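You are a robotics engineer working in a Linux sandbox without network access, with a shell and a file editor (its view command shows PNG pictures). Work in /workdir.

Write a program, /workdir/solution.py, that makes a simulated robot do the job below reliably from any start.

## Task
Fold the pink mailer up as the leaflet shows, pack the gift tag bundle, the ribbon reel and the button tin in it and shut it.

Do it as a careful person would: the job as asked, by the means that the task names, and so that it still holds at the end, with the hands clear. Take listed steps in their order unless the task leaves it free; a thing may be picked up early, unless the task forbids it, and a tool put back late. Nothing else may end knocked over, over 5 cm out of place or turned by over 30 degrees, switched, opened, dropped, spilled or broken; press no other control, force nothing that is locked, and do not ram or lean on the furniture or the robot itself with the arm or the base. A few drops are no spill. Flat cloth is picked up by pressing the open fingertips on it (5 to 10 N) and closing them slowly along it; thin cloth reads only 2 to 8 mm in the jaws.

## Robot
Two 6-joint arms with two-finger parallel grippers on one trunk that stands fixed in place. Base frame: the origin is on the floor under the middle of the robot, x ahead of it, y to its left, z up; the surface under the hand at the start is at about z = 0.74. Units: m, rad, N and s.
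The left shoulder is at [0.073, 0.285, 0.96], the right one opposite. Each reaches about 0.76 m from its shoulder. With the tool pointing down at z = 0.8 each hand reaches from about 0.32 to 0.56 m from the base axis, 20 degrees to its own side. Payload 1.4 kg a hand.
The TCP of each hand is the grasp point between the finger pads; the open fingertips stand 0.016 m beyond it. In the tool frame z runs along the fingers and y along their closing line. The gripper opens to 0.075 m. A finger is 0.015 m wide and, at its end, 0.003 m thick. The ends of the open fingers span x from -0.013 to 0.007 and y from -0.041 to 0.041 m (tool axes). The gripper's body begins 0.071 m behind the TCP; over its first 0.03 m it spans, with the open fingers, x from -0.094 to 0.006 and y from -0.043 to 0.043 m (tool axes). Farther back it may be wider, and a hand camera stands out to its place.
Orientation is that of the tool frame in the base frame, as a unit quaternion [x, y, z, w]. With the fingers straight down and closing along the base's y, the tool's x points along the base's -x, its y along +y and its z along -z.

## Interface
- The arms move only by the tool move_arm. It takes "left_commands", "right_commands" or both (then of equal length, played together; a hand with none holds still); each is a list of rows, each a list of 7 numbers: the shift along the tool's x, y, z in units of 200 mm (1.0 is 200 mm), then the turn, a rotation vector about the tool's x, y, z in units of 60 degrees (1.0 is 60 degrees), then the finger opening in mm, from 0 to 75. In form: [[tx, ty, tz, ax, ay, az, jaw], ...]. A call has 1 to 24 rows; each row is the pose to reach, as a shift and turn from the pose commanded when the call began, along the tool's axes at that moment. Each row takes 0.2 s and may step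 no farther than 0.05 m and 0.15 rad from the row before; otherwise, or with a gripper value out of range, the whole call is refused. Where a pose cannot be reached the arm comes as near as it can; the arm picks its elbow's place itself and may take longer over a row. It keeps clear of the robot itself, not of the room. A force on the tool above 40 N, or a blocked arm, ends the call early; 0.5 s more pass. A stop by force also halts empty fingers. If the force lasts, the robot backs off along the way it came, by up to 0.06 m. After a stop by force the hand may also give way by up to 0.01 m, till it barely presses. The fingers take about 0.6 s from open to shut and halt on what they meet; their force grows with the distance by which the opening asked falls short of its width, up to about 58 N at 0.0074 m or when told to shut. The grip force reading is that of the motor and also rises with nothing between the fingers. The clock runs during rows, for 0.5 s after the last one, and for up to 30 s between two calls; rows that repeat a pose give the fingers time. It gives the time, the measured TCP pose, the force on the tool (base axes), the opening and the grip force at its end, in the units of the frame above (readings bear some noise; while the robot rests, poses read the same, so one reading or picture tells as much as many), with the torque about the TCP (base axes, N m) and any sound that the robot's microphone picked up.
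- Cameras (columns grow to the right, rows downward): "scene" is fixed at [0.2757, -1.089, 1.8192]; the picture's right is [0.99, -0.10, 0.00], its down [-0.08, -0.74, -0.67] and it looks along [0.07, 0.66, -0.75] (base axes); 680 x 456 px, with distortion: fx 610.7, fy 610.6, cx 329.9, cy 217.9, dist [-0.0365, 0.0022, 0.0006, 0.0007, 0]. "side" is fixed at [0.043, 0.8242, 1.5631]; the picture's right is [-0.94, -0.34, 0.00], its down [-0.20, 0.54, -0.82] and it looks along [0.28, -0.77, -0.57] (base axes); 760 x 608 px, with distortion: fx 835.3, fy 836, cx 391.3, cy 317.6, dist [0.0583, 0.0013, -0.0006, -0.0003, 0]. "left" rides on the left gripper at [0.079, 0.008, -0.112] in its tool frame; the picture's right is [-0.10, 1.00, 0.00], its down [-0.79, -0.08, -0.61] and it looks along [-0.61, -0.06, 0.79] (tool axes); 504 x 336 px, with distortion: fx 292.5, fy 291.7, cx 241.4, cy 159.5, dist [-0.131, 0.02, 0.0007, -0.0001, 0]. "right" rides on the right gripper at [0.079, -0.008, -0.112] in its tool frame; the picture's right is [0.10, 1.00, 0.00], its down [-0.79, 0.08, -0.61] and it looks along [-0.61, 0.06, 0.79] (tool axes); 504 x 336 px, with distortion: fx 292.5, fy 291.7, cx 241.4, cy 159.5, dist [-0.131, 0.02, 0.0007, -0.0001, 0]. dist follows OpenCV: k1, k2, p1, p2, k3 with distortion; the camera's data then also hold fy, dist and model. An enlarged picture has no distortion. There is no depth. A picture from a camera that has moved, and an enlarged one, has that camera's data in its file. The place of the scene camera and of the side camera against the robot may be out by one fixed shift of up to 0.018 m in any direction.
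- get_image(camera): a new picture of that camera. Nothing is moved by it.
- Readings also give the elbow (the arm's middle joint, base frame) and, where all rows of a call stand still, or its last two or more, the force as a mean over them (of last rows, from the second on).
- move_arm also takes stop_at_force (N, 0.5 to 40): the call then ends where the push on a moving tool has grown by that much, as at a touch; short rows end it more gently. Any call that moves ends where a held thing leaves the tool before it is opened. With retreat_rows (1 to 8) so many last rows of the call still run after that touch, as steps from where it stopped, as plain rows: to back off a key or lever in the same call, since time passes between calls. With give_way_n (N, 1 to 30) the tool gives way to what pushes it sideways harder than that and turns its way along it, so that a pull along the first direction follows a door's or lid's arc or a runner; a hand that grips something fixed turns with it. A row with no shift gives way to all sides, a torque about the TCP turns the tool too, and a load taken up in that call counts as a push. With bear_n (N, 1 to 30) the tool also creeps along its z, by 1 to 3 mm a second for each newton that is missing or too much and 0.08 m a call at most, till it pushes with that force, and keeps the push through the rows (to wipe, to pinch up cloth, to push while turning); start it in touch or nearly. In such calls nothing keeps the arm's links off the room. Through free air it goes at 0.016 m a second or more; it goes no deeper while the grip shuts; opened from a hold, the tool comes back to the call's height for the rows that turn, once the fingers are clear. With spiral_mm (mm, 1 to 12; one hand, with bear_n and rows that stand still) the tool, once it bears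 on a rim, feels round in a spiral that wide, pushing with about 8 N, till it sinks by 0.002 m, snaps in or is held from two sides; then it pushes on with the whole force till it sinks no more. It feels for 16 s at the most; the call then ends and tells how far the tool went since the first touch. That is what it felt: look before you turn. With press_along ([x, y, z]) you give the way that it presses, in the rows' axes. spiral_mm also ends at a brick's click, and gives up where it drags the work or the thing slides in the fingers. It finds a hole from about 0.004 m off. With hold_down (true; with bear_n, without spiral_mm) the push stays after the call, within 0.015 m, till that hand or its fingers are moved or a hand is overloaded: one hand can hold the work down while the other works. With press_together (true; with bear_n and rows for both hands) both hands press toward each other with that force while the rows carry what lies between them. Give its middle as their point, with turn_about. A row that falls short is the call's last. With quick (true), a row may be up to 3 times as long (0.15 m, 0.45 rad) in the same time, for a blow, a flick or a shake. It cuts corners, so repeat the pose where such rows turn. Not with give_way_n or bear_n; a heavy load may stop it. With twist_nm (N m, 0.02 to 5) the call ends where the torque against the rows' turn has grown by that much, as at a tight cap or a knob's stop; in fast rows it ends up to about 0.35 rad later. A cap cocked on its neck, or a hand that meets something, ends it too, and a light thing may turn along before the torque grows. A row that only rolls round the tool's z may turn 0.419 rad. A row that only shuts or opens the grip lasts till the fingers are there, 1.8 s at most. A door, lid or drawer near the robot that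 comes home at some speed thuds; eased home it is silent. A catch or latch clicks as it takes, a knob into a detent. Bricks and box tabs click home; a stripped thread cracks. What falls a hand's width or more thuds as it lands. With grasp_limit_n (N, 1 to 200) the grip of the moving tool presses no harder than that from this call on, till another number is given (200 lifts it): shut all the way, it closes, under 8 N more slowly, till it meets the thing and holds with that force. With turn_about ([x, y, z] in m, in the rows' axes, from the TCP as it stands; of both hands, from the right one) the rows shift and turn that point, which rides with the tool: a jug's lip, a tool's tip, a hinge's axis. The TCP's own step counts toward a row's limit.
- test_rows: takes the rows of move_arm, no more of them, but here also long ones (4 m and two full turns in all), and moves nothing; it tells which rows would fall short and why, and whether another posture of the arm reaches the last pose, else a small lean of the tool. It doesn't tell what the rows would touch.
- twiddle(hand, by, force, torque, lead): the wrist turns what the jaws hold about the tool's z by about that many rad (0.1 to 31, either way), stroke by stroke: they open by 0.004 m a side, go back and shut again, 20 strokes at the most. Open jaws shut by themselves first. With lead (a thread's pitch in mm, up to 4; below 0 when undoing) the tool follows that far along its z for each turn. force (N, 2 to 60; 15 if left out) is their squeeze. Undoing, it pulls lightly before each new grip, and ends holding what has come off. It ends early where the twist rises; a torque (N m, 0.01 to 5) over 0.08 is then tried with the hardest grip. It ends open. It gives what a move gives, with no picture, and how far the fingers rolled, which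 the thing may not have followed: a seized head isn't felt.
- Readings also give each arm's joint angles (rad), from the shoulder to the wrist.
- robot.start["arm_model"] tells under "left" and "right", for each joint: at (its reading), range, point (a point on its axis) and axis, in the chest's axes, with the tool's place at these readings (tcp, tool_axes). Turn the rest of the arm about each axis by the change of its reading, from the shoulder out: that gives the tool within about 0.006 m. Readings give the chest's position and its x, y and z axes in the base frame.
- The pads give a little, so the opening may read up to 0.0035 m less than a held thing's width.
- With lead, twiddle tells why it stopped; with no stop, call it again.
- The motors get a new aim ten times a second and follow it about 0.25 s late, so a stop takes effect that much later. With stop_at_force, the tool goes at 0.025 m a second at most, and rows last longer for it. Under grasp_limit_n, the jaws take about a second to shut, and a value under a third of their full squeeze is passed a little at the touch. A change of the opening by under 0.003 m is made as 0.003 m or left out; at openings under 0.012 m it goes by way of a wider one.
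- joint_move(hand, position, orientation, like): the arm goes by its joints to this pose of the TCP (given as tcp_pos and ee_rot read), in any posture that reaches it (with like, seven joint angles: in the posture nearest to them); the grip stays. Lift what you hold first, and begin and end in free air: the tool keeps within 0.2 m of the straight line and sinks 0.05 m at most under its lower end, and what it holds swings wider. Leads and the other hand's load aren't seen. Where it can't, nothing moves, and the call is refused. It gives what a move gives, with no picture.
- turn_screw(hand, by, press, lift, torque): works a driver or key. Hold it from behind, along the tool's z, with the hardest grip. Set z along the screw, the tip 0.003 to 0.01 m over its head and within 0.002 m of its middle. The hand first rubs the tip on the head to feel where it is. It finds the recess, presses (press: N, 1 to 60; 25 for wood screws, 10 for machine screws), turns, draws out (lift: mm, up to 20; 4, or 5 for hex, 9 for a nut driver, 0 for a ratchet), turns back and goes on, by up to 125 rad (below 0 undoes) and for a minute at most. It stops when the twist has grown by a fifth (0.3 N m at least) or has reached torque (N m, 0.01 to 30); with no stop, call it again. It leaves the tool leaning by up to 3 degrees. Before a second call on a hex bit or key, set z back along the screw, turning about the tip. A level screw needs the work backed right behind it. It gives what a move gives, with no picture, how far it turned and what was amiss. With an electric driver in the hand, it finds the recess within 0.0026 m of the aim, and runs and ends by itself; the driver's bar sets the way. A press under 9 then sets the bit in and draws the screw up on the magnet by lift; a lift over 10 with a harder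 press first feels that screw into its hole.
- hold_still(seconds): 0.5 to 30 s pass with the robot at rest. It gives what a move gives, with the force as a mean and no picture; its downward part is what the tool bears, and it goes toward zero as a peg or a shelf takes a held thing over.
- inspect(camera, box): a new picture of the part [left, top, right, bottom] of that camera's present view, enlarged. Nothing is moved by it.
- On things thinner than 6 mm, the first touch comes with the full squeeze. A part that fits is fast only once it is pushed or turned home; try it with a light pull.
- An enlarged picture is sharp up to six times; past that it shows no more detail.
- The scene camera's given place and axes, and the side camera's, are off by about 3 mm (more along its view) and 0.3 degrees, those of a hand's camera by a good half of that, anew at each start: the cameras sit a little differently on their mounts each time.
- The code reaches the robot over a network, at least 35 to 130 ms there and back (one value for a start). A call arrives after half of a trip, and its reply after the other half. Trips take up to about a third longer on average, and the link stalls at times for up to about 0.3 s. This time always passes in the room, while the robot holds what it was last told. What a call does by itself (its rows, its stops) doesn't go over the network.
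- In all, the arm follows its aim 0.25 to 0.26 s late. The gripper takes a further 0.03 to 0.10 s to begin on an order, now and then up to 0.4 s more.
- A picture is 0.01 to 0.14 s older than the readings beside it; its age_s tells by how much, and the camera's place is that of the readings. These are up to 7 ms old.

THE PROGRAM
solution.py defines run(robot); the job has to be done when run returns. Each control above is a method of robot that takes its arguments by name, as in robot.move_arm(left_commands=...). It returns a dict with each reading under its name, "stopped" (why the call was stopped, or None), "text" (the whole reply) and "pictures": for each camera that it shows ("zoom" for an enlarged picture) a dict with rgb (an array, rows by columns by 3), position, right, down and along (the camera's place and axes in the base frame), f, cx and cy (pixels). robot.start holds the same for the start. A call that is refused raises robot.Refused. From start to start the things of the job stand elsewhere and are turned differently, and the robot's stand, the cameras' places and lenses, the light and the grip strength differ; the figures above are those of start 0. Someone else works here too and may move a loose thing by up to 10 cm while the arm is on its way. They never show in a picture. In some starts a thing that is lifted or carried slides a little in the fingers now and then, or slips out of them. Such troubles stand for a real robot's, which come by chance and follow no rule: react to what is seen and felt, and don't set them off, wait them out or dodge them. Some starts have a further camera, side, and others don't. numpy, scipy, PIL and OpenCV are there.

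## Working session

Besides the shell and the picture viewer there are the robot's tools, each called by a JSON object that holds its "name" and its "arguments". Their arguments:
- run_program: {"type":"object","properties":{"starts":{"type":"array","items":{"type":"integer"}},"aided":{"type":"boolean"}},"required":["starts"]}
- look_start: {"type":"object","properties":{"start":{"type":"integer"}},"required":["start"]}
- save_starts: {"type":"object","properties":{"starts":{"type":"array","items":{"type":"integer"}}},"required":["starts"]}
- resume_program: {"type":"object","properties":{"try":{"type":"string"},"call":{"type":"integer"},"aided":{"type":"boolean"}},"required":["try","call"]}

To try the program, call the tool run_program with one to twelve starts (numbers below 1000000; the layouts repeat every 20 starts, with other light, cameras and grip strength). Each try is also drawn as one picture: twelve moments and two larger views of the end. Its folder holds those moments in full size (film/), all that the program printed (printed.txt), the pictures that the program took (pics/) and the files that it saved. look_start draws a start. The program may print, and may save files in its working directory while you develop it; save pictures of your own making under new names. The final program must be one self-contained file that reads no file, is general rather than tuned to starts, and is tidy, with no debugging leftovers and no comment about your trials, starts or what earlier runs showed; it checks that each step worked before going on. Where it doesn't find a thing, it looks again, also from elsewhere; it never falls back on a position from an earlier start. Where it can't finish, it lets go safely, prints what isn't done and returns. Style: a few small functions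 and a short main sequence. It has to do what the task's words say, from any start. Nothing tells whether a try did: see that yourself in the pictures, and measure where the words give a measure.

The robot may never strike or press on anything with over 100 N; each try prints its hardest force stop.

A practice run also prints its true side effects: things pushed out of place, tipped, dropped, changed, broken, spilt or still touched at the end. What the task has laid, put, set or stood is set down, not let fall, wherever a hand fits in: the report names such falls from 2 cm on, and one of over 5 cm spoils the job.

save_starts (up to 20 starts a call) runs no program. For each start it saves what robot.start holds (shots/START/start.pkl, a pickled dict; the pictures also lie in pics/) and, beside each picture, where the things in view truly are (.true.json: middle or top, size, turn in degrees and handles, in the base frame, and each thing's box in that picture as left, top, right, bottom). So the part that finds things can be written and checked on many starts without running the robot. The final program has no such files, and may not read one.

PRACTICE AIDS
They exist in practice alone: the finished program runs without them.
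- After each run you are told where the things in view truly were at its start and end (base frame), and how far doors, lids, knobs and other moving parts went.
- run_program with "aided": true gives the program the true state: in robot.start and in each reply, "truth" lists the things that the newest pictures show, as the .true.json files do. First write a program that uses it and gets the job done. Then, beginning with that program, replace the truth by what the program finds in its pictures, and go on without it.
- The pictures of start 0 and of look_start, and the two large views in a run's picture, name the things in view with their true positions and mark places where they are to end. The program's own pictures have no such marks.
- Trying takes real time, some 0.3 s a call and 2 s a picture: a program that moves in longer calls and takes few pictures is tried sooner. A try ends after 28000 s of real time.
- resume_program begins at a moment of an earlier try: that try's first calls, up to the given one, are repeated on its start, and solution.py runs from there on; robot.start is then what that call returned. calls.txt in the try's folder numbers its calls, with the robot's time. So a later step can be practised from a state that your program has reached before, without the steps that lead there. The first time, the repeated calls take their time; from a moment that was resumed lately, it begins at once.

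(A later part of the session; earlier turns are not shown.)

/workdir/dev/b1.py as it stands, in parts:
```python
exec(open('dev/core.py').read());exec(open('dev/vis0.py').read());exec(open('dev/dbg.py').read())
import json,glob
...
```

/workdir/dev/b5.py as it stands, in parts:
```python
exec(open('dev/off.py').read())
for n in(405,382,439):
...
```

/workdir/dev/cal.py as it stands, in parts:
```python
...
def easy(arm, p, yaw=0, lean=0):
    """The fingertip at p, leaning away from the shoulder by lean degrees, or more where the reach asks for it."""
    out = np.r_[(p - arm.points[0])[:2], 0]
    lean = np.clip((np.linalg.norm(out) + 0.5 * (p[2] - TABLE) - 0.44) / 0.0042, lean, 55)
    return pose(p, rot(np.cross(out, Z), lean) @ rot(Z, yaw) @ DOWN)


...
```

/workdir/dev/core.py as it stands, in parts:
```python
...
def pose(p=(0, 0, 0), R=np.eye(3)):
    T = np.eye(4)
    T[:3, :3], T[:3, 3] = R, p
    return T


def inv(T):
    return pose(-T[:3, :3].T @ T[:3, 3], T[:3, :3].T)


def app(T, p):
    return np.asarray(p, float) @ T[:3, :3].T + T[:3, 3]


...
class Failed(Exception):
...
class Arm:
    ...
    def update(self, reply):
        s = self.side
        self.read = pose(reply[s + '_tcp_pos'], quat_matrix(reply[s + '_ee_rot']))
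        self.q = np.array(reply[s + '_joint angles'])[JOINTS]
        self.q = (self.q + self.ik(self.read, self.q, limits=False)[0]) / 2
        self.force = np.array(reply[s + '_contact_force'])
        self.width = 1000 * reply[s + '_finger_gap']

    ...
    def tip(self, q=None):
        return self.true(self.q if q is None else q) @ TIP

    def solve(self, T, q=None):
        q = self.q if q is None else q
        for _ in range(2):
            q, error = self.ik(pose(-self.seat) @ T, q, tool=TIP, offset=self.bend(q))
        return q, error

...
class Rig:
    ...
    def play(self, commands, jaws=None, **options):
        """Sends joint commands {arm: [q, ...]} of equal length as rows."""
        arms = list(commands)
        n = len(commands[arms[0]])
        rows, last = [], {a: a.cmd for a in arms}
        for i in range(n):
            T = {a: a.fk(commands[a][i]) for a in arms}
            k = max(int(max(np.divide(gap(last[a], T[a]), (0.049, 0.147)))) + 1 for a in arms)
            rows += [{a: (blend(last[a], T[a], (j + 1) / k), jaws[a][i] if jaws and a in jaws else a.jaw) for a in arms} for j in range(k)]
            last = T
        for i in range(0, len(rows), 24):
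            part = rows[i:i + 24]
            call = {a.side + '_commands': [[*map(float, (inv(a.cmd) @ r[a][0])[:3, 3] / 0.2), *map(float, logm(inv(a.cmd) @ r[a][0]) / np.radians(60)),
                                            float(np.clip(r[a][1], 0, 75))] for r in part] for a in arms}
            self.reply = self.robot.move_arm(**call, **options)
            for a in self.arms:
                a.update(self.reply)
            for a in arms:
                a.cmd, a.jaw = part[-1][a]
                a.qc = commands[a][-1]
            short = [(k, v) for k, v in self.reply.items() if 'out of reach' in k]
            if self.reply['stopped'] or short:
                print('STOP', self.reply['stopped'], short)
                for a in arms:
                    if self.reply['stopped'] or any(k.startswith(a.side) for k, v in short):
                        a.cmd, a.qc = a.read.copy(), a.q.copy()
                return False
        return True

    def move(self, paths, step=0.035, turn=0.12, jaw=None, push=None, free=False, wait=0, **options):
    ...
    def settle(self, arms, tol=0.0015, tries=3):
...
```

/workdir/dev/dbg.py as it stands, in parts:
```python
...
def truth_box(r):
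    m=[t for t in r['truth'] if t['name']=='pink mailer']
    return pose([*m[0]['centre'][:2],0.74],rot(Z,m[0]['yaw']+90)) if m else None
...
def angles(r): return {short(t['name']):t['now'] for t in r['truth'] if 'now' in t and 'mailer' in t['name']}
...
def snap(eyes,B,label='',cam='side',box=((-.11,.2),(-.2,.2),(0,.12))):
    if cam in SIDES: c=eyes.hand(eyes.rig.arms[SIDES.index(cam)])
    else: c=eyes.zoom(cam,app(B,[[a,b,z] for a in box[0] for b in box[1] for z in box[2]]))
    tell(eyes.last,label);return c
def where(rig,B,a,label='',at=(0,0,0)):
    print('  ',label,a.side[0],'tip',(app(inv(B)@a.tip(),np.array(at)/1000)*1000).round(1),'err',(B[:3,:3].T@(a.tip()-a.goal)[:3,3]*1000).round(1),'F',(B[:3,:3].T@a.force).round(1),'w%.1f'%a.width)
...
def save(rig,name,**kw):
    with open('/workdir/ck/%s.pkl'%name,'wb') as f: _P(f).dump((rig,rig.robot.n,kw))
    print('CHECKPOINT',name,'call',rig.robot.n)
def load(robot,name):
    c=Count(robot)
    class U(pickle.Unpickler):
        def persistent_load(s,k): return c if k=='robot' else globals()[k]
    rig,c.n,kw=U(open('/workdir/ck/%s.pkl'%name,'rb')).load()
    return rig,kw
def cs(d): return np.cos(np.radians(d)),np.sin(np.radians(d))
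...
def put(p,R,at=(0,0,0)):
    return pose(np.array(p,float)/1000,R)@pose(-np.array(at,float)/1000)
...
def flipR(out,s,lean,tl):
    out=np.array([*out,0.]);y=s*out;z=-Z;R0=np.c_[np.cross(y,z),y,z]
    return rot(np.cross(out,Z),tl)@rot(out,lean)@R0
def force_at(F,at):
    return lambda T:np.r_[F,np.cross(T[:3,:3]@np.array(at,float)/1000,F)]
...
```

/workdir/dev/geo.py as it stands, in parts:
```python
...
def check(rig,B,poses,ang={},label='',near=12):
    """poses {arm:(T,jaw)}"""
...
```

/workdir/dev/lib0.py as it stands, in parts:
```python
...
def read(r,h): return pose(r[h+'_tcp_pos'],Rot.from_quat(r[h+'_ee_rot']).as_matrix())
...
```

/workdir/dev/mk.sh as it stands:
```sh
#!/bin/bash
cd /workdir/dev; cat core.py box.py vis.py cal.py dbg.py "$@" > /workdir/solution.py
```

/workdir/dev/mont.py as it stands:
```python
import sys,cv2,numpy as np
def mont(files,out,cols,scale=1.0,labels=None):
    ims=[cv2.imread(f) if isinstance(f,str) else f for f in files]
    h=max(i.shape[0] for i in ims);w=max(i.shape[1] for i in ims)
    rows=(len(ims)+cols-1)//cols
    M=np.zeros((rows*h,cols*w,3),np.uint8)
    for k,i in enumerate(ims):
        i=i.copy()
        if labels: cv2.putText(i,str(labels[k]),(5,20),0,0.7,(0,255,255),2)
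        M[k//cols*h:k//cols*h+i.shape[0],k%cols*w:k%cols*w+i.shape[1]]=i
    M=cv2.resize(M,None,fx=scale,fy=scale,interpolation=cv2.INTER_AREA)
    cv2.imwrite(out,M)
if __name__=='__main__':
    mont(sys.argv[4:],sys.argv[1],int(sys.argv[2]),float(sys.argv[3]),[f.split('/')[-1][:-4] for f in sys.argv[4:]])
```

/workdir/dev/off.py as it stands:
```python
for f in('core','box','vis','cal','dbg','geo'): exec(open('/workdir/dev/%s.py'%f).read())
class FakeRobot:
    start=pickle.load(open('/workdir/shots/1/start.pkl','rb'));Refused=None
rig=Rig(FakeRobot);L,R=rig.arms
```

```bash
cd /workdir
python - <<'E'
s=open('dev/core.py').read()
s=s.replace("""                        a.cmd, a.qc = a.read.copy(), a.q.copy()
                return False""","""                        a.cmd, a.qc, a.goal = a.read.copy(), a.q.copy(), a.tip()
                if short or 'stop_at_force' not in options:
                    raise Failed('a move was cut short')
                return False""")
open('dev/core.py','w').write(s)
E
cat > dev/f4.py <<'E'
def run(robot):
    rig,kw=load(robot,'std405');B=kw['B'];eyes=kw['eyes'];L,R=rig.arms;RB=B[:3,:3]
    at=lambda w:[0,w/2,0]
    P=lambda z,tl,w:B@put([-22,-140,z],flipR((0,-1),-1,0,tl),at(w))
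    def rep(l,w):
        where(rig,B,R,l,at(R.width));print('      outer',(app(inv(B)@R.tip(),[0,-R.width/2000,0])*1000).round(1),'grip',rig.reply['right_gripper_force'],'tau',rig.reply['right_wrist_torque'],'dq',np.degrees(R.qc-R.q).round(1))
    def close(l): snap(eyes,B,l,'right')
    rig.move({L:easy(L,np.array([.33,.25,.9])),R:P(60,-5,75)},jaw={L:0,R:75},free=True)
    rig.move({R:P(14,-5,75)},free=True)
    rig.settle([R]);rep('hover',75)
    save(rig,'s0',B=B,eyes=eyes)
    N=18
    rig.move({R:P(2,-5,75)},step=0.006)
    rig.move({R:P(2,-5,75)},push={R:force_at(-N*Z,at(75))});rep('press',75);close('press')
    rig.move({R:P(2,-5,64)},push={R:force_at(-N*Z,at(64))},jaw={R:0},wait=3,grasp_limit_n=16);rep('squeeze',68);close('sq')
    for ts in((-4,-3,-2,0,3,6),(10,14,18,22),(26,30,34,38),(42,46,50)):
        rig.move({R:[P(2,t,64-t*.1) for t in ts]},push={R:force_at(-N*Z,at(62))});rep(ts[-1],64);close(ts[-1])
        if R.width<45: return
    rig.move({R:P(2,50,75)},jaw={R:75},wait=2);rep('open',75)
    rig.move({R:P(60,35,75)})
    snap(eyes,B,'rel','scene')
    save(rig,'s1',B=B,eyes=eyes)
E
dev/mk.sh f4.py
```

```text
(no output)
```

{"name": "resume_program", "arguments": {"try": "020_start1", "call": 30, "aided": true}}

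```text
start 1: the program crashed; ended at 55 s after 19 calls; force stops 1, the hardest at 50 N; side effects: none; picture: runs/026_start1/film.png
truly, at the start (base frame, m): pink mailer middle [0.405, -0.036, 0.741], turned -103.0 degrees; gift tag bundle middle [0.417, 0.226, 0.748], turned -166.0 degrees; pink mailer inside top [0.409, -0.037, 0.743], turned -103.0 degrees; ribbon reel middle [0.456, -0.34, 0.748], turned -132.0 degrees; button tin middle [0.591, -0.317, 0.748], turned 127.0 degrees; pink mailer front wall middle [0.329, -0.019, 0.741], turned to 0.0 degrees (shut 90.0, open 0.0); pink mailer right inner wall middle [0.366, -0.211, 0.741], turned to 0.0 degrees (shut 90.0, open 0.0); pink mailer left front ear middle [0.354, 0.09, 0.741], turned to -0.0 degrees (shut 90.0, open 0.0); pink mailer right wall top middle [0.372, -0.183, 0.741], turned to -0.0 degrees (shut 90.0, open 0.0); pink mailer right outer wall middle [0.379, -0.154, 0.741], turned to -0.0 degrees (shut 90.0, open 0.0); pink mailer right front ear middle [0.306, -0.129, 0.741], turned to -0.0 degrees (shut 90.0, open 0.0); pink mailer left outer wall middle [0.431, 0.081, 0.741], turned to -0.0 degrees (shut 90.0, open 0.0); pink mailer right back ear middle [0.455, -0.163, 0.741], turned to 0.0 degrees (shut 90.0, open 0.0); pink mailer left wall top middle [0.437, 0.11, 0.741], turned to -0.0 degrees (shut 90.0, open 0.0); pink mailer left inner wall middle [0.444, 0.138, 0.741], turned to -0.0 degrees (shut 90.0, open 0.0); pink mailer right lid wing middle [0.534, -0.169, 0.741], turned to 0.0 degrees (shut 90.0, open 0.0)
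truly, at the end (base frame, m): pink mailer middle [0.425, 0.012, 0.742], turned -88.0 degrees; gift tag bundle middle [0.417, 0.237, 0.748], turned -178.0 degrees; pink mailer inside top [0.429, 0.012, 0.743], turned -88.0 degrees; ribbon reel middle [0.456, -0.34, 0.748], turned -132.0 degrees; button tin middle [0.591, -0.317, 0.748], turned 127.0 degrees; pink mailer right inner wall middle [0.43, -0.165, 0.751], turned to 22.4 degrees (shut 90.0, open 0.0); pink mailer right wall top middle [0.43, -0.138, 0.742], turned to -0.4 degrees (shut 90.0, open 0.0); pink mailer right outer wall middle [0.429, -0.108, 0.742], turned to 0.0 degrees (shut 90.0, open 0.0); pink mailer right front ear middle [0.352, -0.103, 0.742], turned to 0.1 degrees (shut 90.0, open 0.0); pink mailer right back ear middle [0.505, -0.098, 0.742], turned to 0.2 degrees (shut 90.0, open 0.0); pink mailer front wall middle [0.347, 0.009, 0.742], turned to 0.1 degrees (shut 90.0, open 0.0); pink mailer right lid wing middle [0.583, -0.084, 0.742], turned to 0.1 degrees (shut 90.0, open 0.0); pink mailer back wall middle [0.503, 0.014, 0.742], turned to 0.0 degrees (shut 90.0, open 0.0); pink mailer left inner wall middle [0.42, 0.191, 0.742], turned to 0.0 degrees (shut 90.0, open 0.0); pink mailer left wall top middle [0.42, 0.162, 0.742], turned to 0.1 degrees (shut 90.0, open 0.0); pink mailer left front ear middle [0.345, 0.122, 0.742], turned to 0.1 degrees (shut 90.0, open 0.0)
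truly, parts that move: pink mailer front wall turns from 90 (shut) to 0 (open) degrees: 0 at the start, 0 to 0.1 on the way, 0.1 at the end; pink mailer right inner wall turns from 90 (shut) to 0 (open) degrees: 0 at the start, 0 to 53.2 on the way, 22.4 at the end; pink mailer left front ear turns from 90 (shut) to 0 (open) degrees: -0 at the start, -0 to 0.1 on the way, 0.1 at the end; pink mailer right wall top turns from 90 (shut) to 0 (open) degrees: -0 at the start, -0.4 to 7.5 on the way, -0.4 at the end; pink mailer right outer wall turns from 90 (shut) to 0 (open) degrees: -0 at the start, -0.3 to -0 on the way, 0 at the end; pink mailer right front ear turns from 90 (shut) to 0 (open) degrees: -0 at the start, -0 to 0.1 on the way, 0.1 at the end; pink mailer left outer wall turns from 90 (shut) to 0 (open) degrees: -0 at the start, -0 to -0 on the way, -0 at the end; pink mailer right back ear turns from 90 (shut) to 0 (open) degrees: 0 at the start, 0 to 0.2 on the way, 0.2 at the end
   hover r tip [ -18.9 -139.    14.5] err [2.9 1.  0.4] F [ 5.   1.4 -2.7] w75.0
      outer [ -19.4 -213.7    7.8] grip 0.0 tau [0.03, 0.11, 0.0] dq [ 0.1 -1.4  0.4 -1.   0.6 -0.2]
CHECKPOINT s0 call 35
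   press r tip [ -19.6 -141.9    0.9] err [ 2.9 -1.7  0.3] F [ 1.   4.1 24.1] w74.4
      outer [ -18.6 -216.2   -2.9] grip 0.1 tau [-0.7, 0.48, -0.04] dq [-0.8  6.3  3.  -3.2  5.1 -1.4]
[press] box (422.0 6.0 0.0) tilt 0 z 2 
   squeeze r tip [ -18.5 -151.2   -0.4] err [ 3.7 -9.2 -0.6] F [-1.4 -1.8 21.3] w59.8
      outer [ -18.  -210.9   -2.5] grip 8.9 tau [-0.06, 0.26, 0.22] dq [-0.   5.8  2.1 -2.2  2.2  0.7]
[sq] box (422.0 2.0 0.0) tilt 0 z 2 Rto=1
   6 r tip [ -19.2 -150.2    0.2] err [ 3.1 -7.  -1.3] F [-2.4 -4.4 21. ] w57.2
      outer [ -18.7 -206.9    7.9] grip 11.2 tau [0.62, 0.23, 0.28] dq [ 0.6  5.6  1.9 -3.5  2.6  2.5]
[6] box (422.0 2.0 0.0) tilt 0 z 2 Rin=6 Rto=6
   22 r tip [ -18.1 -150.8    1.3] err [ 4.  -6.4 -1.7] F [-3.2 -4.6 20. ] w52.8
      outer [ -18.  -199.2   22.5] grip 9.4 tau [0.44, 0.31, 0.21] dq [ 0.5  5.8  1.2 -6.7 -2.3  4.1]
[22] box (422.0 2.0 0.0) tilt 0 z 2 Rin=22 Rto=8
   38 r tip [ -16.8 -149.3    1.1] err [ 5.1 -5.5 -3.3] F [-2.9 -5.6 20.5] w51.2
      outer [ -17.1 -189.1   33.3] grip 10.2 tau [0.25, 0.41, 0.17] dq [  0.7   6.    0.2 -11.1  -5.6   5.6]
[38] box (422.0 2.0 0.0) tilt 0 z 2 Rin=42 Rto=4
   50 r tip [ -15.3 -149.2    0.8] err [ 6.5 -5.8 -6.1] F [-16.7 -18.8  26.9] w47.2
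      outer [ -15.7 -180.3   36.3] grip 16.5 tau [1.39, -1.27, -0.14] dq [  1.2   7.   -1.7 -12.7  -6.4   7.5]
[50] box (421.0 6.0 1.0) tilt 0 z 2 Rin=53
STOP stopped in row 2 (right hand): the force on the tool passed its limit at 50 N (the readings are from after the stop); the commanded pose is now the measured one []
Traceback (most recent call last):
  File "solution.py", line 711, in run
    rig.move({R:P(2,50,75)},jaw={R:75},wait=2);rep('open',75)
    ~~~~~~~~^^^^^^^^^^^^^^^^^^^^^^^^^^^^^^^^^^
  File "solution.py", line 241, in move
    ok = self.play(commands, **options)
  File "solution.py", line 220, in play
    raise Failed('a move was cut short')
<run_path>.Failed: a move was cut short
```

```bash
cd /workdir; ls runs/026_start1/film | tail -5; python dev/mont.py /tmp/m.png 2 0.9 $(ls runs/026_start1/film/* | tail -4)
```

```text
07_55s.png
08_55s.png
09_55s.png
10_55s.png
11_55s.png
```

View /tmp/m.png

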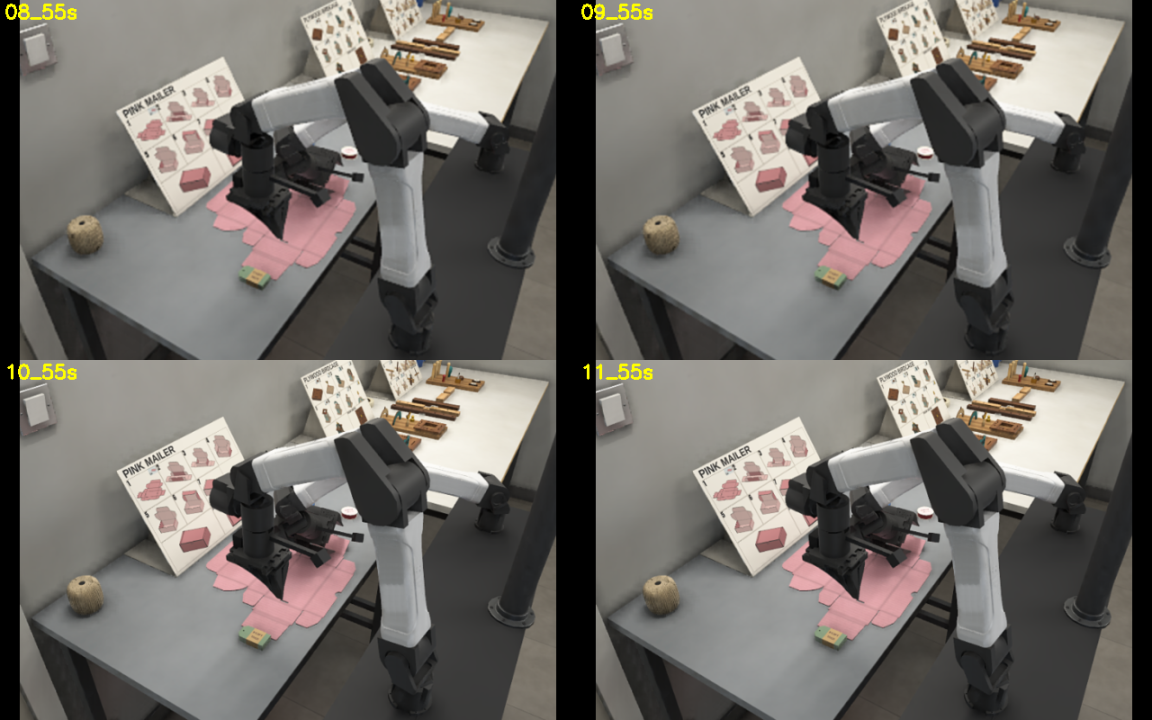

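```bash
cd /workdir; cat > /tmp/t.py <<'E'
exec(open('dev/off.py').read())
rig,kw=load(FakeRobot,'s0');B=kw['B'];L,R=rig.arms
for tl in(30,38,44,50):
    T=B@put([-22,-140,2],flipR((0,-1),-1,0,tl),[0,25,0]);q,e=R.solve(T);print(tl,np.degrees(q).round(0),e,np.degrees(R.offset).round(1))
    check(rig,B,{R:(T,50)},{},near=10)
E
python /tmp/t.py
```

```text
30 [ 34.  55.  79.  58. 116.  39.] (np.float64(3.692159634020966e-06), np.float64(5.2889252977210884e-05)) [-0.4 -0.4  0.5  4.9 -0.8 -1.2]
 | R outerR:finger@2 -2 topR:finger@2 5
38 [ 36.  61.  70.  68. 121.  44.] (np.float64(6.074902462248198e-06), np.float64(7.225225341853343e-05)) [-0.4 -0.4  0.5  4.9 -0.8 -1.2]
 | R J4:13 outerR:finger@2 -2 topR:finger@2 5
44 [ 38.  67.  62.  77. 124.  48.] (np.float64(8.286033904812907e-06), np.float64(9.065897823627935e-05)) [-0.4 -0.4  0.5  4.9 -0.8 -1.2]
 | R J4:5 outerR:finger@2 -3 topR:finger@2 5
50 [ 39.  72.  55.  83. 127.  52.] (np.float64(6.814247274916323e-05), np.float64(0.023054830149534005)) [-0.4 -0.4  0.5  4.9 -0.8 -1.2]
 | R UNREACH(0mm 5deg) J4:5 outerR:finger@3 -2 topR:finger@3 6
```

```bash
cd /workdir
cat >> dev/dbg.py <<'E'
def resync(rig,robot,n):
    rig.robot.n=n
    for a in rig.arms:
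        a.update(robot.start);a.cmd,a.qc,a.goal=a.read.copy(),a.q.copy(),a.tip();a.jaw=a.width
def tbox(eyes,B,Bt0):
    """the true box, in the gauge in which Bt0 is B"""
    T=truth_box(eyes.last);return pose((B-Bt0)[:3,3])@T if T is not None else B
E
cat > dev/f5.py <<'E'
def run(robot):
    rig,kw=load(robot,'s0');B0=kw['B'];eyes=kw['eyes'];L,R=rig.arms;resync(rig,robot,49)
    Bt0=pose([.422,.006,.74])
    rig.move({R:B0@put([-22,-170,70],flipR((0,-1),-1,0,10))},jaw={R:40},grasp_limit_n=30)
    out=np.array([0,-1,0.])
    def W(a,rho): return np.array([-10,-153.3,1.5])+rho*(out*cs(a)[0]+Z*cs(a)[1])
    def look(l):
        snap(eyes,B0,l,'right');return tbox(eyes,B0,Bt0),sum(angles(eyes.last).get(k,0) for k in('Rin','Rto','Rou'))
    def rep(l): where(rig,B,R,l);print('      grip',rig.reply['right_gripper_force'],'tau',rig.reply['right_wrist_torque'],'dq',np.degrees(R.qc-R.q).round(1))
    B,a=look('start')
    for tl0,tl1 in((-30,-20),(-25,5),(-10,30)):
        mis=90+tl0-a;rho=24;Rm=flipR((0,-1),-1,0,tl0)
        w=abs(51-rho)*abs(cs(mis)[1])+17
        p=W(a,(rho+51)/2)+Rm[:,2]*(51-rho)/2*cs(mis)[0]
        low=p[2]-(w/2+3)*abs(cs(tl0)[1]);p=p-Rm[:,2]*max(0,1-low)/-Rm[2,2]
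        G=B@put(p,Rm)
        rig.move({R:G@pose([0,0,-.035])},jaw={R:w},free=True);rig.move({R:G},step=.012);rep('in')
        A=lambda tl:B@put(W(90+tl,rho),flipR((0,-1),-1,0,tl))
        rig.move({R:A(tl0)},jaw={R:0},wait=4,step=.004);rep('shut');look('shut')
        rig.move({R:[A(t) for t in np.arange(tl0+5,tl1+1,5)]});rep('folded');look('folded')
        rig.move({R:A(tl1)},jaw={R:50},wait=2)
        rig.move({R:A(tl1)@pose([0,0,-.05])})
        B,a=look('rest')
    save(rig,'s2',B=B,eyes=eyes)
E
dev/mk.sh f5.py
```

```text
(no output)
```

{"name": "resume_program", "arguments": {"try": "026_start1", "call": 49, "aided": true}}

```text
start 1: the program ran to its end; ended at 86 s after 29 calls; force stops 1, the hardest at 50 N; side effects: none; picture: runs/027_start1/film.png
truly, at the start (base frame, m): pink mailer middle [0.405, -0.036, 0.741], turned -103.0 degrees; gift tag bundle middle [0.417, 0.226, 0.748], turned -166.0 degrees; pink mailer inside top [0.409, -0.037, 0.743], turned -103.0 degrees; ribbon reel middle [0.456, -0.34, 0.748], turned -132.0 degrees; button tin middle [0.591, -0.317, 0.748], turned 127.0 degrees; pink mailer front wall middle [0.329, -0.019, 0.741], turned to 0.0 degrees (shut 90.0, open 0.0); pink mailer right inner wall middle [0.366, -0.211, 0.741], turned to 0.0 degrees (shut 90.0, open 0.0); pink mailer left front ear middle [0.354, 0.09, 0.741], turned to -0.0 degrees (shut 90.0, open 0.0); pink mailer right wall top middle [0.372, -0.183, 0.741], turned to -0.0 degrees (shut 90.0, open 0.0); pink mailer right outer wall middle [0.379, -0.154, 0.741], turned to -0.0 degrees (shut 90.0, open 0.0); pink mailer right front ear middle [0.306, -0.129, 0.741], turned to -0.0 degrees (shut 90.0, open 0.0);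 pink mailer left outer wall middle [0.431, 0.081, 0.741], turned to -0.0 degrees (shut 90.0, open 0.0); pink mailer right back ear middle [0.455, -0.163, 0.741], turned to 0.0 degrees (shut 90.0, open 0.0); pink mailer left wall top middle [0.437, 0.11, 0.741], turned to -0.0 degrees (shut 90.0, open 0.0); pink mailer left inner wall middle [0.444, 0.138, 0.741], turned to -0.0 degrees (shut 90.0, open 0.0); pink mailer right lid wing middle [0.534, -0.169, 0.741], turned to 0.0 degrees (shut 90.0, open 0.0)
truly, at the end (base frame, m): pink mailer middle [0.434, 0.093, 0.742], turned -93.0 degrees; gift tag bundle middle [0.42, 0.319, 0.748], turned -179.0 degrees; pink mailer inside top [0.438, 0.093, 0.743], turned -93.0 degrees; ribbon reel middle [0.456, -0.34, 0.748], turned -132.0 degrees; button tin middle [0.591, -0.317, 0.748], turned 127.0 degrees; pink mailer right inner wall middle [0.424, -0.074, 0.764], turned to 54.2 degrees (shut 90.0, open 0.0); pink mailer right wall top middle [0.425, -0.056, 0.742], turned to 1.4 degrees (shut 90.0, open 0.0); pink mailer right outer wall middle [0.427, -0.026, 0.742], turned to 0.9 degrees (shut 90.0, open 0.0); pink mailer right front ear middle [0.351, -0.014, 0.742], turned to 0.3 degrees (shut 90.0, open 0.0); pink mailer right back ear middle [0.504, -0.023, 0.742], turned to 0.3 degrees (shut 90.0, open 0.0); pink mailer front wall middle [0.356, 0.098, 0.742], turned to 0.7 degrees (shut 90.0, open 0.0); pink mailer back wall middle [0.512, 0.089, 0.742], turned to -0.0 degrees (shut 90.0, open 0.0); pink mailer right lid wing middle [0.583, -0.017, 0.742], turned to 0.2 degrees (shut 90.0, open 0.0); pink mailer left front ear middle [0.364, 0.21, 0.742], turned to 0.2 degrees (shut 90.0, open 0.0); pink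 mailer left wall top middle [0.443, 0.243, 0.742], turned to 0.1 degrees (shut 90.0, open 0.0); pink mailer left inner wall middle [0.445, 0.272, 0.742], turned to 0.1 degrees (shut 90.0, open 0.0)
truly, parts that move: pink mailer front wall turns from 90 (shut) to 0 (open) degrees: 0 at the start, 0 to 0.7 on the way, 0.7 at the end; pink mailer right inner wall turns from 90 (shut) to 0 (open) degrees: 0 at the start, 0 to 112.2 on the way, 54.2 at the end; pink mailer left front ear turns from 90 (shut) to 0 (open) degrees: -0 at the start, -0 to 0.2 on the way, 0.2 at the end; pink mailer right wall top turns from 90 (shut) to 0 (open) degrees: -0 at the start, -1.4 to 10.5 on the way, 1.4 at the end; pink mailer right outer wall turns from 90 (shut) to 0 (open) degrees: -0 at the start, -0.3 to 3.5 on the way, 0.9 at the end; pink mailer right front ear turns from 90 (shut) to 0 (open) degrees: -0 at the start, -0 to 0.3 on the way, 0.3 at the end; pink mailer left outer wall turns from 90 (shut) to 0 (open) degrees: -0 at the start, -0 to 0.2 on the way, 0 at the end; pink mailer right back ear turns from 90 (shut) to 0 (open) degrees: 0 at the start, 0 to 0.3 on the way, 0.3 at the end
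[start] box (419.0 7.0 0.0) tilt 0 z 2 Rin=18 Rto=-1
   in r tip [ -13.3 -189.6    9.5] err [-3.3 -0.8 -1.9] F [-0.1 -4.7 10.3] w35.6
      grip 0.1 tau [-0.1, 0.15, 0.04] dq [ 0.8  1.6 -1.1 -0.   0.6 -0.2]
   shut r tip [  -6.1 -153.3   32.1] err [ 3.9 12.   9.8] F [ 1.4 -1.9  2.8] w2.8
      grip 28.8 tau [0.29, -0.07, 0.17] dq [ 0.4 -0.4 -2.1  2.3  4.8 -0.4]
[shut] box (423.0 32.0 1.0) tilt 0 z 2 Rin=49 Rto=4
   folded r tip [  -5.8 -145.6   34.5] err [ 4.2 16.  10.5] F [ 0.  -1.8  4.8] w2.8
      grip 29.9 tau [0.37, -0.1, 0.24] dq [ 0.6  0.6 -1.8  4.   6.8  0.1]
[folded] box (425.0 35.0 1.0) tilt 0 z 2 Rin=58 Rto=3
[rest] box (425.0 38.0 1.0) tilt 0 z 2 Rin=26 Rou=1 Rto=1
   in r tip [ -16.2 -183.8    8.5] err [-6.2 -2.  -1. ] F [-1.6 -5.2  9.6] w34.8
      grip 0.9 tau [-0.12, 0.13, 0.09] dq [ 0.8  1.7 -0.9 -1.   0.4  0.2]
   shut r tip [ -14.3 -157.    22.3] err [-4.3  6.4 -0.9] F [-0.9 -1.  -0.5] w2.4
      grip 29.7 tau [0.18, -0.1, 0.15] dq [ 0.3 -1.  -2.6  3.5  3.  -0.4]
[shut] box (430.0 45.0 -1.0) tilt 0 z 1 Rin=54 Rto=8
   folded r tip [ -12.4 -142.3   25.5] err [-2.4  8.9  0.1] F [-6.8 -3.5  3.8] w2.2
      grip 29.6 tau [0.2, 0.18, 0.09] dq [ 0.1  2.  -2.   2.9  3.4  0.3]
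[folded] box (430.0 48.0 0.0) tilt 1 z 2 Rin=82 Rto=10 fr=1
[rest] box (432.0 61.0 -1.0) tilt 0 z 2 Rin=38 Rou=1 Rto=1 fr=1
   in r tip [ -10.4 -177.4    8.9] err [-0.4  2.6 -6.7] F [ 0.3 -0.9  2.7] w33.6
      grip 0.1 tau [0.01, 0.07, 0.1] dq [ 0.2  1.3 -1.3  1.6  0.5 -0. ]
   shut r tip [ -10.6 -154.7   21.6] err [-0.6  2.7 -3.5] F [-6.9 -3.7  1.4] w2.2
      grip 30.5 tau [0.17, -0.09, 0.09] dq [ 0.4  1.3 -2.6  3.8  1.3 -0.2]
[shut] box (434.0 63.0 -3.0) tilt 0 z 2 Rin=67 Rou=4 Rto=8 fr=1
   folded r tip [  -5.3 -132.8   21.8] err [ 4.7  8.5 -0.5] F [-6.3 -7.2  4.4] w2.2
      grip 30.2 tau [0.13, -0.07, 0.06] dq [ 0.3  2.3 -1.2  3.5  2.4  0.9]
[folded] box (429.0 65.0 -2.0) tilt 0 z 1 Rin=112 Rto=7 fr=1
[rest] box (434.0 93.0 -3.0) tilt 0 z 2 Rin=54 Rou=1 Rto=1 fr=1
CHECKPOINT s2 call 78
```

```bash
cd /workdir
cat > dev/f6.py <<'E'
def run(robot):
    rig,kw=load(robot,'s2');B=B0=kw['B'];eyes=kw['eyes'];L,R=rig.arms
    Bt0=truth_box(eyes.last)
    out=np.array([0,-1,0.])
    def W(a,rho): return np.array([-10,-153.3,1.5])+rho*(out*cs(a)[0]+Z*cs(a)[1])
    def look(l):
        snap(eyes,B0,l,'right');return tbox(eyes,B0,Bt0),sum(angles(eyes.last).get(k,0) for k in('Rin','Rto','Rou'))
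    def rep(l): where(rig,B,R,l);print('      grip',rig.reply['right_gripper_force'],'tau',rig.reply['right_wrist_torque'],'dq',np.degrees(R.qc-R.q).round(1))
    rig.robot.hold_still(seconds=10)
    B,a=look('start')
    for tl0,tl1 in((-15,30),):
        mis=90+tl0-a;rho=24;Rm=flipR((0,-1),-1,0,tl0)
        w=abs(51-rho)*abs(cs(mis)[1])+17
        p=W(a,(rho+51)/2)+Rm[:,2]*(51-rho)/2*cs(mis)[0]
        G=B@put(p,Rm)
        rig.move({R:G@pose([0,0,-.045])},jaw={R:w},free=True);rig.move({R:G},step=.012);rep('in')
        A=lambda tl:B@put(W(90+tl,rho),flipR((0,-1),-1,0,tl))
        rig.move({R:A(tl0)},jaw={R:0},wait=4,step=.004)
        rig.move({R:[A(t) for t in np.arange(tl0+5,tl1+1,5)]});rep('folded');look('folded')
        rig.robot.hold_still(seconds=25);look('held')
        rig.move({R:[A(t) for t in np.arange(tl1-5,-21,-5)]});rep('back');look('back')
        rig.move({R:A(-20)},jaw={R:40},wait=2)
        rig.move({R:A(-20)@pose([0,0,-.05])})
        B,a=look('rest')
        rig.robot.hold_still(seconds=20);look('later')
    save(rig,'s3',B=B,eyes=eyes)
E
dev/mk.sh f6.py
```

```text
(no output)
```

{"name": "resume_program", "arguments": {"try": "027_start1", "call": 78, "aided": true}}

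```text
start 1: the program ran to its end; ended at 157 s after 16 calls; force stops 1, the hardest at 50 N; side effects: none; picture: runs/028_start1/film.png
truly, at the start (base frame, m): pink mailer middle [0.405, -0.036, 0.741], turned -103.0 degrees; gift tag bundle middle [0.417, 0.226, 0.748], turned -166.0 degrees; pink mailer inside top [0.409, -0.037, 0.743], turned -103.0 degrees; ribbon reel middle [0.456, -0.34, 0.748], turned -132.0 degrees; button tin middle [0.591, -0.317, 0.748], turned 127.0 degrees; pink mailer front wall middle [0.329, -0.019, 0.741], turned to 0.0 degrees (shut 90.0, open 0.0); pink mailer right inner wall middle [0.366, -0.211, 0.741], turned to 0.0 degrees (shut 90.0, open 0.0); pink mailer left front ear middle [0.354, 0.09, 0.741], turned to -0.0 degrees (shut 90.0, open 0.0); pink mailer right wall top middle [0.372, -0.183, 0.741], turned to -0.0 degrees (shut 90.0, open 0.0); pink mailer right outer wall middle [0.379, -0.154, 0.741], turned to -0.0 degrees (shut 90.0, open 0.0); pink mailer right front ear middle [0.306, -0.129, 0.741], turned to -0.0 degrees (shut 90.0, open 0.0); pink mailer left outer wall middle [0.431, 0.081, 0.741], turned to -0.0 degrees (shut 90.0, open 0.0); pink mailer right back ear middle [0.455, -0.163, 0.741], turned to 0.0 degrees (shut 90.0, open 0.0); pink mailer left wall top middle [0.437, 0.11, 0.741], turned to -0.0 degrees (shut 90.0, open 0.0); pink mailer left inner wall middle [0.444, 0.138, 0.741], turned to -0.0 degrees (shut 90.0, open 0.0); pink mailer right lid wing middle [0.534, -0.169, 0.741], turned to 0.0 degrees (shut 90.0, open 0.0)
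truly, at the end (base frame, m): pink mailer middle [0.432, 0.093, 0.742], turned -92.0 degrees; gift tag bundle middle [0.423, 0.339, 0.748], turned -180.0 degrees; pink mailer inside top [0.436, 0.093, 0.743], turned -92.0 degrees; ribbon reel middle [0.456, -0.34, 0.748], turned -132.0 degrees; button tin middle [0.591, -0.317, 0.748], turned 127.0 degrees; pink mailer right inner wall middle [0.427, -0.071, 0.765], turned to 65.2 degrees (shut 90.0, open 0.0); pink mailer right wall top middle [0.427, -0.057, 0.742], turned to 0.1 degrees (shut 90.0, open 0.0); pink mailer right outer wall middle [0.428, -0.027, 0.742], turned to -0.2 degrees (shut 90.0, open 0.0); pink mailer right front ear middle [0.352, -0.017, 0.743], turned to 0.3 degrees (shut 90.0, open 0.0); pink mailer right back ear middle [0.505, -0.021, 0.742], turned to 0.2 degrees (shut 90.0, open 0.0); pink mailer left front ear middle [0.358, 0.208, 0.742], turned to 0.2 degrees (shut 90.0, open 0.0); pink mailer left wall top middle [0.436, 0.243, 0.742], turned to 0.1 degrees (shut 90.0, open 0.0); pink mailer right lid wing middle [0.584, -0.012, 0.742], turned to 0.2 degrees (shut 90.0, open 0.0); pink mailer left inner wall middle [0.437, 0.272, 0.742], turned to 0.1 degrees (shut 90.0, open 0.0); pink mailer left outer wall middle [0.435, 0.213, 0.742], turned to 0.4 degrees (shut 90.0, open 0.0); pink mailer front wall middle [0.354, 0.095, 0.742], turned to 1.2 degrees (shut 90.0, open 0.0)
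truly, parts that move: pink mailer front wall turns from 90 (shut) to 0 (open) degrees: 0 at the start, 0 to 1.3 on the way, 1.2 at the end; pink mailer right inner wall turns from 90 (shut) to 0 (open) degrees: 0 at the start, 0 to 113.7 on the way, 65.2 at the end; pink mailer left front ear turns from 90 (shut) to 0 (open) degrees: -0 at the start, -0 to 0.2 on the way, 0.2 at the end; pink mailer right wall top turns from 90 (shut) to 0 (open) degrees: -0 at the start, -1.4 to 10.5 on the way, 0.1 at the end; pink mailer right outer wall turns from 90 (shut) to 0 (open) degrees: -0 at the start, -1.5 to 3.5 on the way, -0.2 at the end; pink mailer right front ear turns from 90 (shut) to 0 (open) degrees: -0 at the start, -0 to 0.3 on the way, 0.3 at the end; pink mailer left outer wall turns from 90 (shut) to 0 (open) degrees: -0 at the start, -0 to 0.6 on the way, 0.4 at the end; pink mailer right back ear turns from 90 (shut) to 0 (open) degrees: 0 at the start, 0 to 0.3 on the way, 0.2 at the end
[start] box (434.0 93.0 -3.0) tilt 0 z 2 Rin=54 Rou=1 Rto=1 fr=1
   in r tip [ -13.1 -169.6   11.1] err [-3.1  1.1 -9.3] F [-3.8 -3.4  2.8] w25.6
      grip 0.1 tau [0.0, 0.12, 0.09] dq [ 0.3  0.7 -1.7  1.2  0.8 -0.1]
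   folded r tip [   8.6 -118.4   28.3] err [18.6 22.9  6. ] F [-13.8 -16.5   9. ] w2.6
      grip 32.1 tau [1.01, -0.67, 0.11] dq [ 0.3  4.7 -2.8  8.3  2.4  2.1]
[folded] box (440.0 106.0 -3.0) tilt 0 z 2 Rin=114 Rto=1 fr=1
[held] box (453.0 115.0 -4.0) tilt 1 z 3 Rin=112 ba=-1 fr=1
   back r tip [  -5.6 -160.7   20.5] err [ 4.4  0.8 -3.6] F [ 5.9  3.  -1.2] w2.2
      grip 30.3 tau [-0.14, -0.07, -0.2] dq [-0.4 -1.4 -1.   1.8 -2.5 -2.5]
[back] box (432.0 92.0 -2.0) tilt 4 z 6 Rin=71 Rou=-1 ba=2 fr=1
[rest] box (432.0 93.0 -2.0) tilt 0 z 2 Rin=65 fr=1
[later] box (432.0 93.0 -2.0) tilt 0 z 2 Rin=65 fr=1
CHECKPOINT s3 call 94
```

```bash
cd /workdir; cat > dev/f6.py <<'E'
def run(robot):
    rig,kw=load(robot,'s3');B=B0=kw['B'];eyes=kw['eyes'];L,R=rig.arms
    Bt0=truth_box(eyes.last)
    out=np.array([0,-1,0.])
    def W(a,rho): return np.array([-10,-153.3,1.5])+rho*(out*cs(a)[0]+Z*cs(a)[1])
    def look(l):
        snap(eyes,B0,l,'right');return tbox(eyes,B0,Bt0),sum(angles(eyes.last).get(k,0) for k in('Rin','Rto','Rou'))
    def rep(l): where(rig,B,R,l);print('      grip',rig.reply['right_gripper_force'],'tau',rig.reply['right_wrist_torque'],'dq',np.degrees(R.qc-R.q).round(1))
    B,a=look('start')
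    for tl0,tl1,hold in((-15,33,0),(-15,33,3),(-10,33,6)):
        mis=90+tl0-a;rho=24;Rm=flipR((0,-1),-1,0,tl0)
        w=abs(51-rho)*abs(cs(mis)[1])+19
        p=W(a,(rho+51)/2)+Rm[:,2]*(51-rho)/2*cs(mis)[0]
        G=B@put(p,Rm)
        rig.move({R:G@pose([0,0,-.045])},jaw={R:w},free=True);rig.move({R:G},step=.012)
        A=lambda tl:B@put(W(90+tl,rho),flipR((0,-1),-1,0,tl))
        rig.move({R:A(tl0)},jaw={R:0},wait=4,step=.004)
        if hold==0:
            B=pose([.41,-.04,.74]);rig.move({R:A(tl0)},step=.02)
        rig.move({R:[A(t) for t in np.arange(tl0+5,tl1+1,4)]});rep('folded');look('folded')
        for _ in range(hold): rig.robot.hold_still(seconds=30)
        if hold: look('held')
        rig.move({R:[A(t) for t in np.arange(tl1-5,-1,-5)]})
        rig.move({R:A(0)},jaw={R:45},wait=2)
        rig.move({R:A(0)@pose([0,0,-.05])})
        B,a=look('rest')
    save(rig,'s4',B=B,eyes=eyes)
E
dev/mk.sh f6.py
```

```text
(no output)
```

{"name": "resume_program", "arguments": {"try": "028_start1", "call": 94, "aided": true}}

```text
start 1: the program ran to its end; ended at 470 s after 40 calls; force stops 0; side effects: none; picture: runs/029_start1/film.png
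truly, at the start (base frame, m): pink mailer middle [0.405, -0.036, 0.741], turned -103.0 degrees; gift tag bundle middle [0.417, 0.226, 0.748], turned -166.0 degrees; pink mailer inside top [0.409, -0.037, 0.743], turned -103.0 degrees; ribbon reel middle [0.456, -0.34, 0.748], turned -132.0 degrees; button tin middle [0.591, -0.317, 0.748], turned 127.0 degrees; pink mailer front wall middle [0.329, -0.019, 0.741], turned to 0.0 degrees (shut 90.0, open 0.0); pink mailer right inner wall middle [0.366, -0.211, 0.741], turned to 0.0 degrees (shut 90.0, open 0.0); pink mailer left front ear middle [0.354, 0.09, 0.741], turned to -0.0 degrees (shut 90.0, open 0.0); pink mailer right wall top middle [0.372, -0.183, 0.741], turned to -0.0 degrees (shut 90.0, open 0.0); pink mailer right outer wall middle [0.379, -0.154, 0.741], turned to -0.0 degrees (shut 90.0, open 0.0); pink mailer right front ear middle [0.306, -0.129, 0.741], turned to -0.0 degrees (shut 90.0, open 0.0); pink mailer left outer wall middle [0.431, 0.081, 0.741], turned to -0.0 degrees (shut 90.0, open 0.0); pink mailer right back ear middle [0.455, -0.163, 0.741], turned to 0.0 degrees (shut 90.0, open 0.0); pink mailer left wall top middle [0.437, 0.11, 0.741], turned to -0.0 degrees (shut 90.0, open 0.0); pink mailer left inner wall middle [0.444, 0.138, 0.741], turned to -0.0 degrees (shut 90.0, open 0.0); pink mailer right lid wing middle [0.534, -0.169, 0.741], turned to 0.0 degrees (shut 90.0, open 0.0)
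truly, at the end (base frame, m): pink mailer middle [0.42, -0.026, 0.742], turned -91.0 degrees; gift tag bundle middle [0.423, 0.339, 0.748], turned -180.0 degrees; pink mailer inside top [0.424, -0.026, 0.743], turned -91.0 degrees; ribbon reel middle [0.456, -0.34, 0.748], turned -132.0 degrees; button tin middle [0.591, -0.317, 0.748], turned 127.0 degrees; pink mailer right inner wall middle [0.417, -0.188, 0.766], turned to 67.8 degrees (shut 90.0, open 0.0); pink mailer right wall top middle [0.417, -0.176, 0.742], turned to 1.4 degrees (shut 90.0, open 0.0); pink mailer right outer wall middle [0.418, -0.146, 0.742], turned to 0.1 degrees (shut 90.0, open 0.0); pink mailer right front ear middle [0.341, -0.136, 0.742], turned to 0.2 degrees (shut 90.0, open 0.0); pink mailer right back ear middle [0.494, -0.14, 0.742], turned to 0.2 degrees (shut 90.0, open 0.0); pink mailer front wall middle [0.343, -0.024, 0.742], turned to 0.8 degrees (shut 90.0, open 0.0); pink mailer right lid wing middle [0.573, -0.131, 0.742], turned to 0.1 degrees (shut 90.0, open 0.0); pink mailer back wall middle [0.499, -0.028, 0.742], turned to 0.2 degrees (shut 90.0, open 0.0); pink mailer left inner wall middle [0.424, 0.153, 0.742], turned to 0.0 degrees (shut 90.0, open 0.0); pink mailer left wall top middle [0.424, 0.124, 0.742], turned to 0.1 degrees (shut 90.0, open 0.0); pink mailer left front ear middle [0.346, 0.088, 0.742], turned to 0.2 degrees (shut 90.0, open 0.0)
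truly, parts that move: pink mailer front wall turns from 90 (shut) to 0 (open) degrees: 0 at the start, 0 to 1.3 on the way, 0.8 at the end; pink mailer right inner wall turns from 90 (shut) to 0 (open) degrees: 0 at the start, 0 to 114.9 on the way, 67.8 at the end; pink mailer left front ear turns from 90 (shut) to 0 (open) degrees: -0 at the start, -0 to 0.2 on the way, 0.2 at the end; pink mailer right wall top turns from 90 (shut) to 0 (open) degrees: -0 at the start, -0 to 6.6 on the way, 1.4 at the end; pink mailer right outer wall turns from 90 (shut) to 0 (open) degrees: -0 at the start, -1.5 to 1.6 on the way, 0.1 at the end; pink mailer right front ear turns from 90 (shut) to 0 (open) degrees: -0 at the start, -0 to 0.3 on the way, 0.2 at the end; pink mailer left outer wall turns from 90 (shut) to 0 (open) degrees: -0 at the start, -0 to 0.6 on the way, 0.4 at the end; pink mailer right back ear turns from 90 (shut) to 0 (open) degrees: 0 at the start, 0 to 0.3 on the way, 0.2 at the end
[start] box (432.0 93.0 -2.0) tilt 0 z 2 Rin=65 fr=1
   folded r tip [ -12.3 -136.6   17.1] err [-2.3  4.7 -5.1] F [-5.6 -3.7  2.5] w2.2
      grip 29.8 tau [0.14, 0.04, 0.07] dq [ 0.1  1.5 -2.   3.   2.5  0.4]
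[folded] box (427.0 -32.0 -2.0) tilt 0 z 2 Rin=112 Rto=6 fr=1
[rest] box (422.0 -36.0 -1.0) tilt 0 z 2 Rin=65 Rou=1 Rto=1 fr=1
   folded r tip [ -11.8 -136.6   16.4] err [-1.8  4.7 -5.9] F [-6.1 -5.7  2.9] w2.2
      grip 30.1 tau [0.19, 0.08, 0.04] dq [ 0.1  1.6 -2.3  3.5  2.4  0.5]
[folded] box (427.0 -27.0 -3.0) tilt 0 z 2 Rin=112 Rto=6 fr=1
[held] box (427.0 -27.0 -3.0) tilt 0 z 1 Rin=113 Rto=7 fr=1
[rest] box (422.0 -31.0 -1.0) tilt 0 z 2 Rin=66 Rou=1 Rto=1 fr=1
   folded r tip [ -11.9 -136.3   17. ] err [-1.9  4.6 -5.1] F [-5.5 -5.4  2.7] w2.2
      grip 29.5 tau [0.18, 0.12, 0.04] dq [ 0.   1.5 -2.   3.1  2.3  0.4]
[folded] box (424.0 -22.0 -3.0) tilt 0 z 2 Rin=114 Rto=6 fr=1
[held] box (423.0 -23.0 -3.0) tilt 0 z 2 Rin=115 Rto=6 fr=1
[rest] box (420.0 -26.0 -1.0) tilt 0 z 2 Rin=68 Rto=1 fr=1
CHECKPOINT s4 call 134
```

```bash
cd /workdir
grep -l zoom runs/00[2-8]*/pics/*.json | head -40; ls /tmp/*.png
```

```text
/tmp/m.png
```

```bash
cd /workdir; ls runs/00[2-8]*/pics/*zoom.png | head -30; python dev/mont.py /tmp/m.png 5 0.4 $(ls runs/00[2-8]*/pics/*zoom.png | head -20)
```

```text
runs/002_start0/pics/001_zoom.png
runs/002_start0/pics/002_zoom.png
runs/002_start0/pics/003_zoom.png
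runs/002_start0/pics/004_zoom.png
runs/002_start0/pics/005_zoom.png
runs/002_start0/pics/006_zoom.png
runs/003_start0/pics/004_zoom.png
runs/003_start0/pics/005_zoom.png
runs/003_start0/pics/008_zoom.png
runs/003_start0/pics/009_zoom.png
runs/003_start0/pics/013_zoom.png
runs/004_start19/pics/002_zoom.png
runs/004_start19/pics/003_zoom.png
runs/004_start19/pics/004_zoom.png
runs/004_start19/pics/005_zoom.png
runs/004_start19/pics/006_zoom.png
runs/004_start19/pics/007_zoom.png
runs/004_start19/pics/008_zoom.png
runs/004_start19/pics/009_zoom.png
runs/005_start19/pics/001_zoom.png
runs/005_start19/pics/002_zoom.png
runs/005_start19/pics/003_zoom.png
runs/005_start19/pics/005_zoom.png
runs/005_start19/pics/009_zoom.png
runs/005_start19/pics/012_zoom.png
runs/005_start19/pics/015_zoom.png
runs/008_start11/pics/021_zoom.png
runs/008_start11/pics/027_zoom.png
runs/008_start11/pics/029_zoom.png
runs/008_start11/pics/032_zoom.png
```

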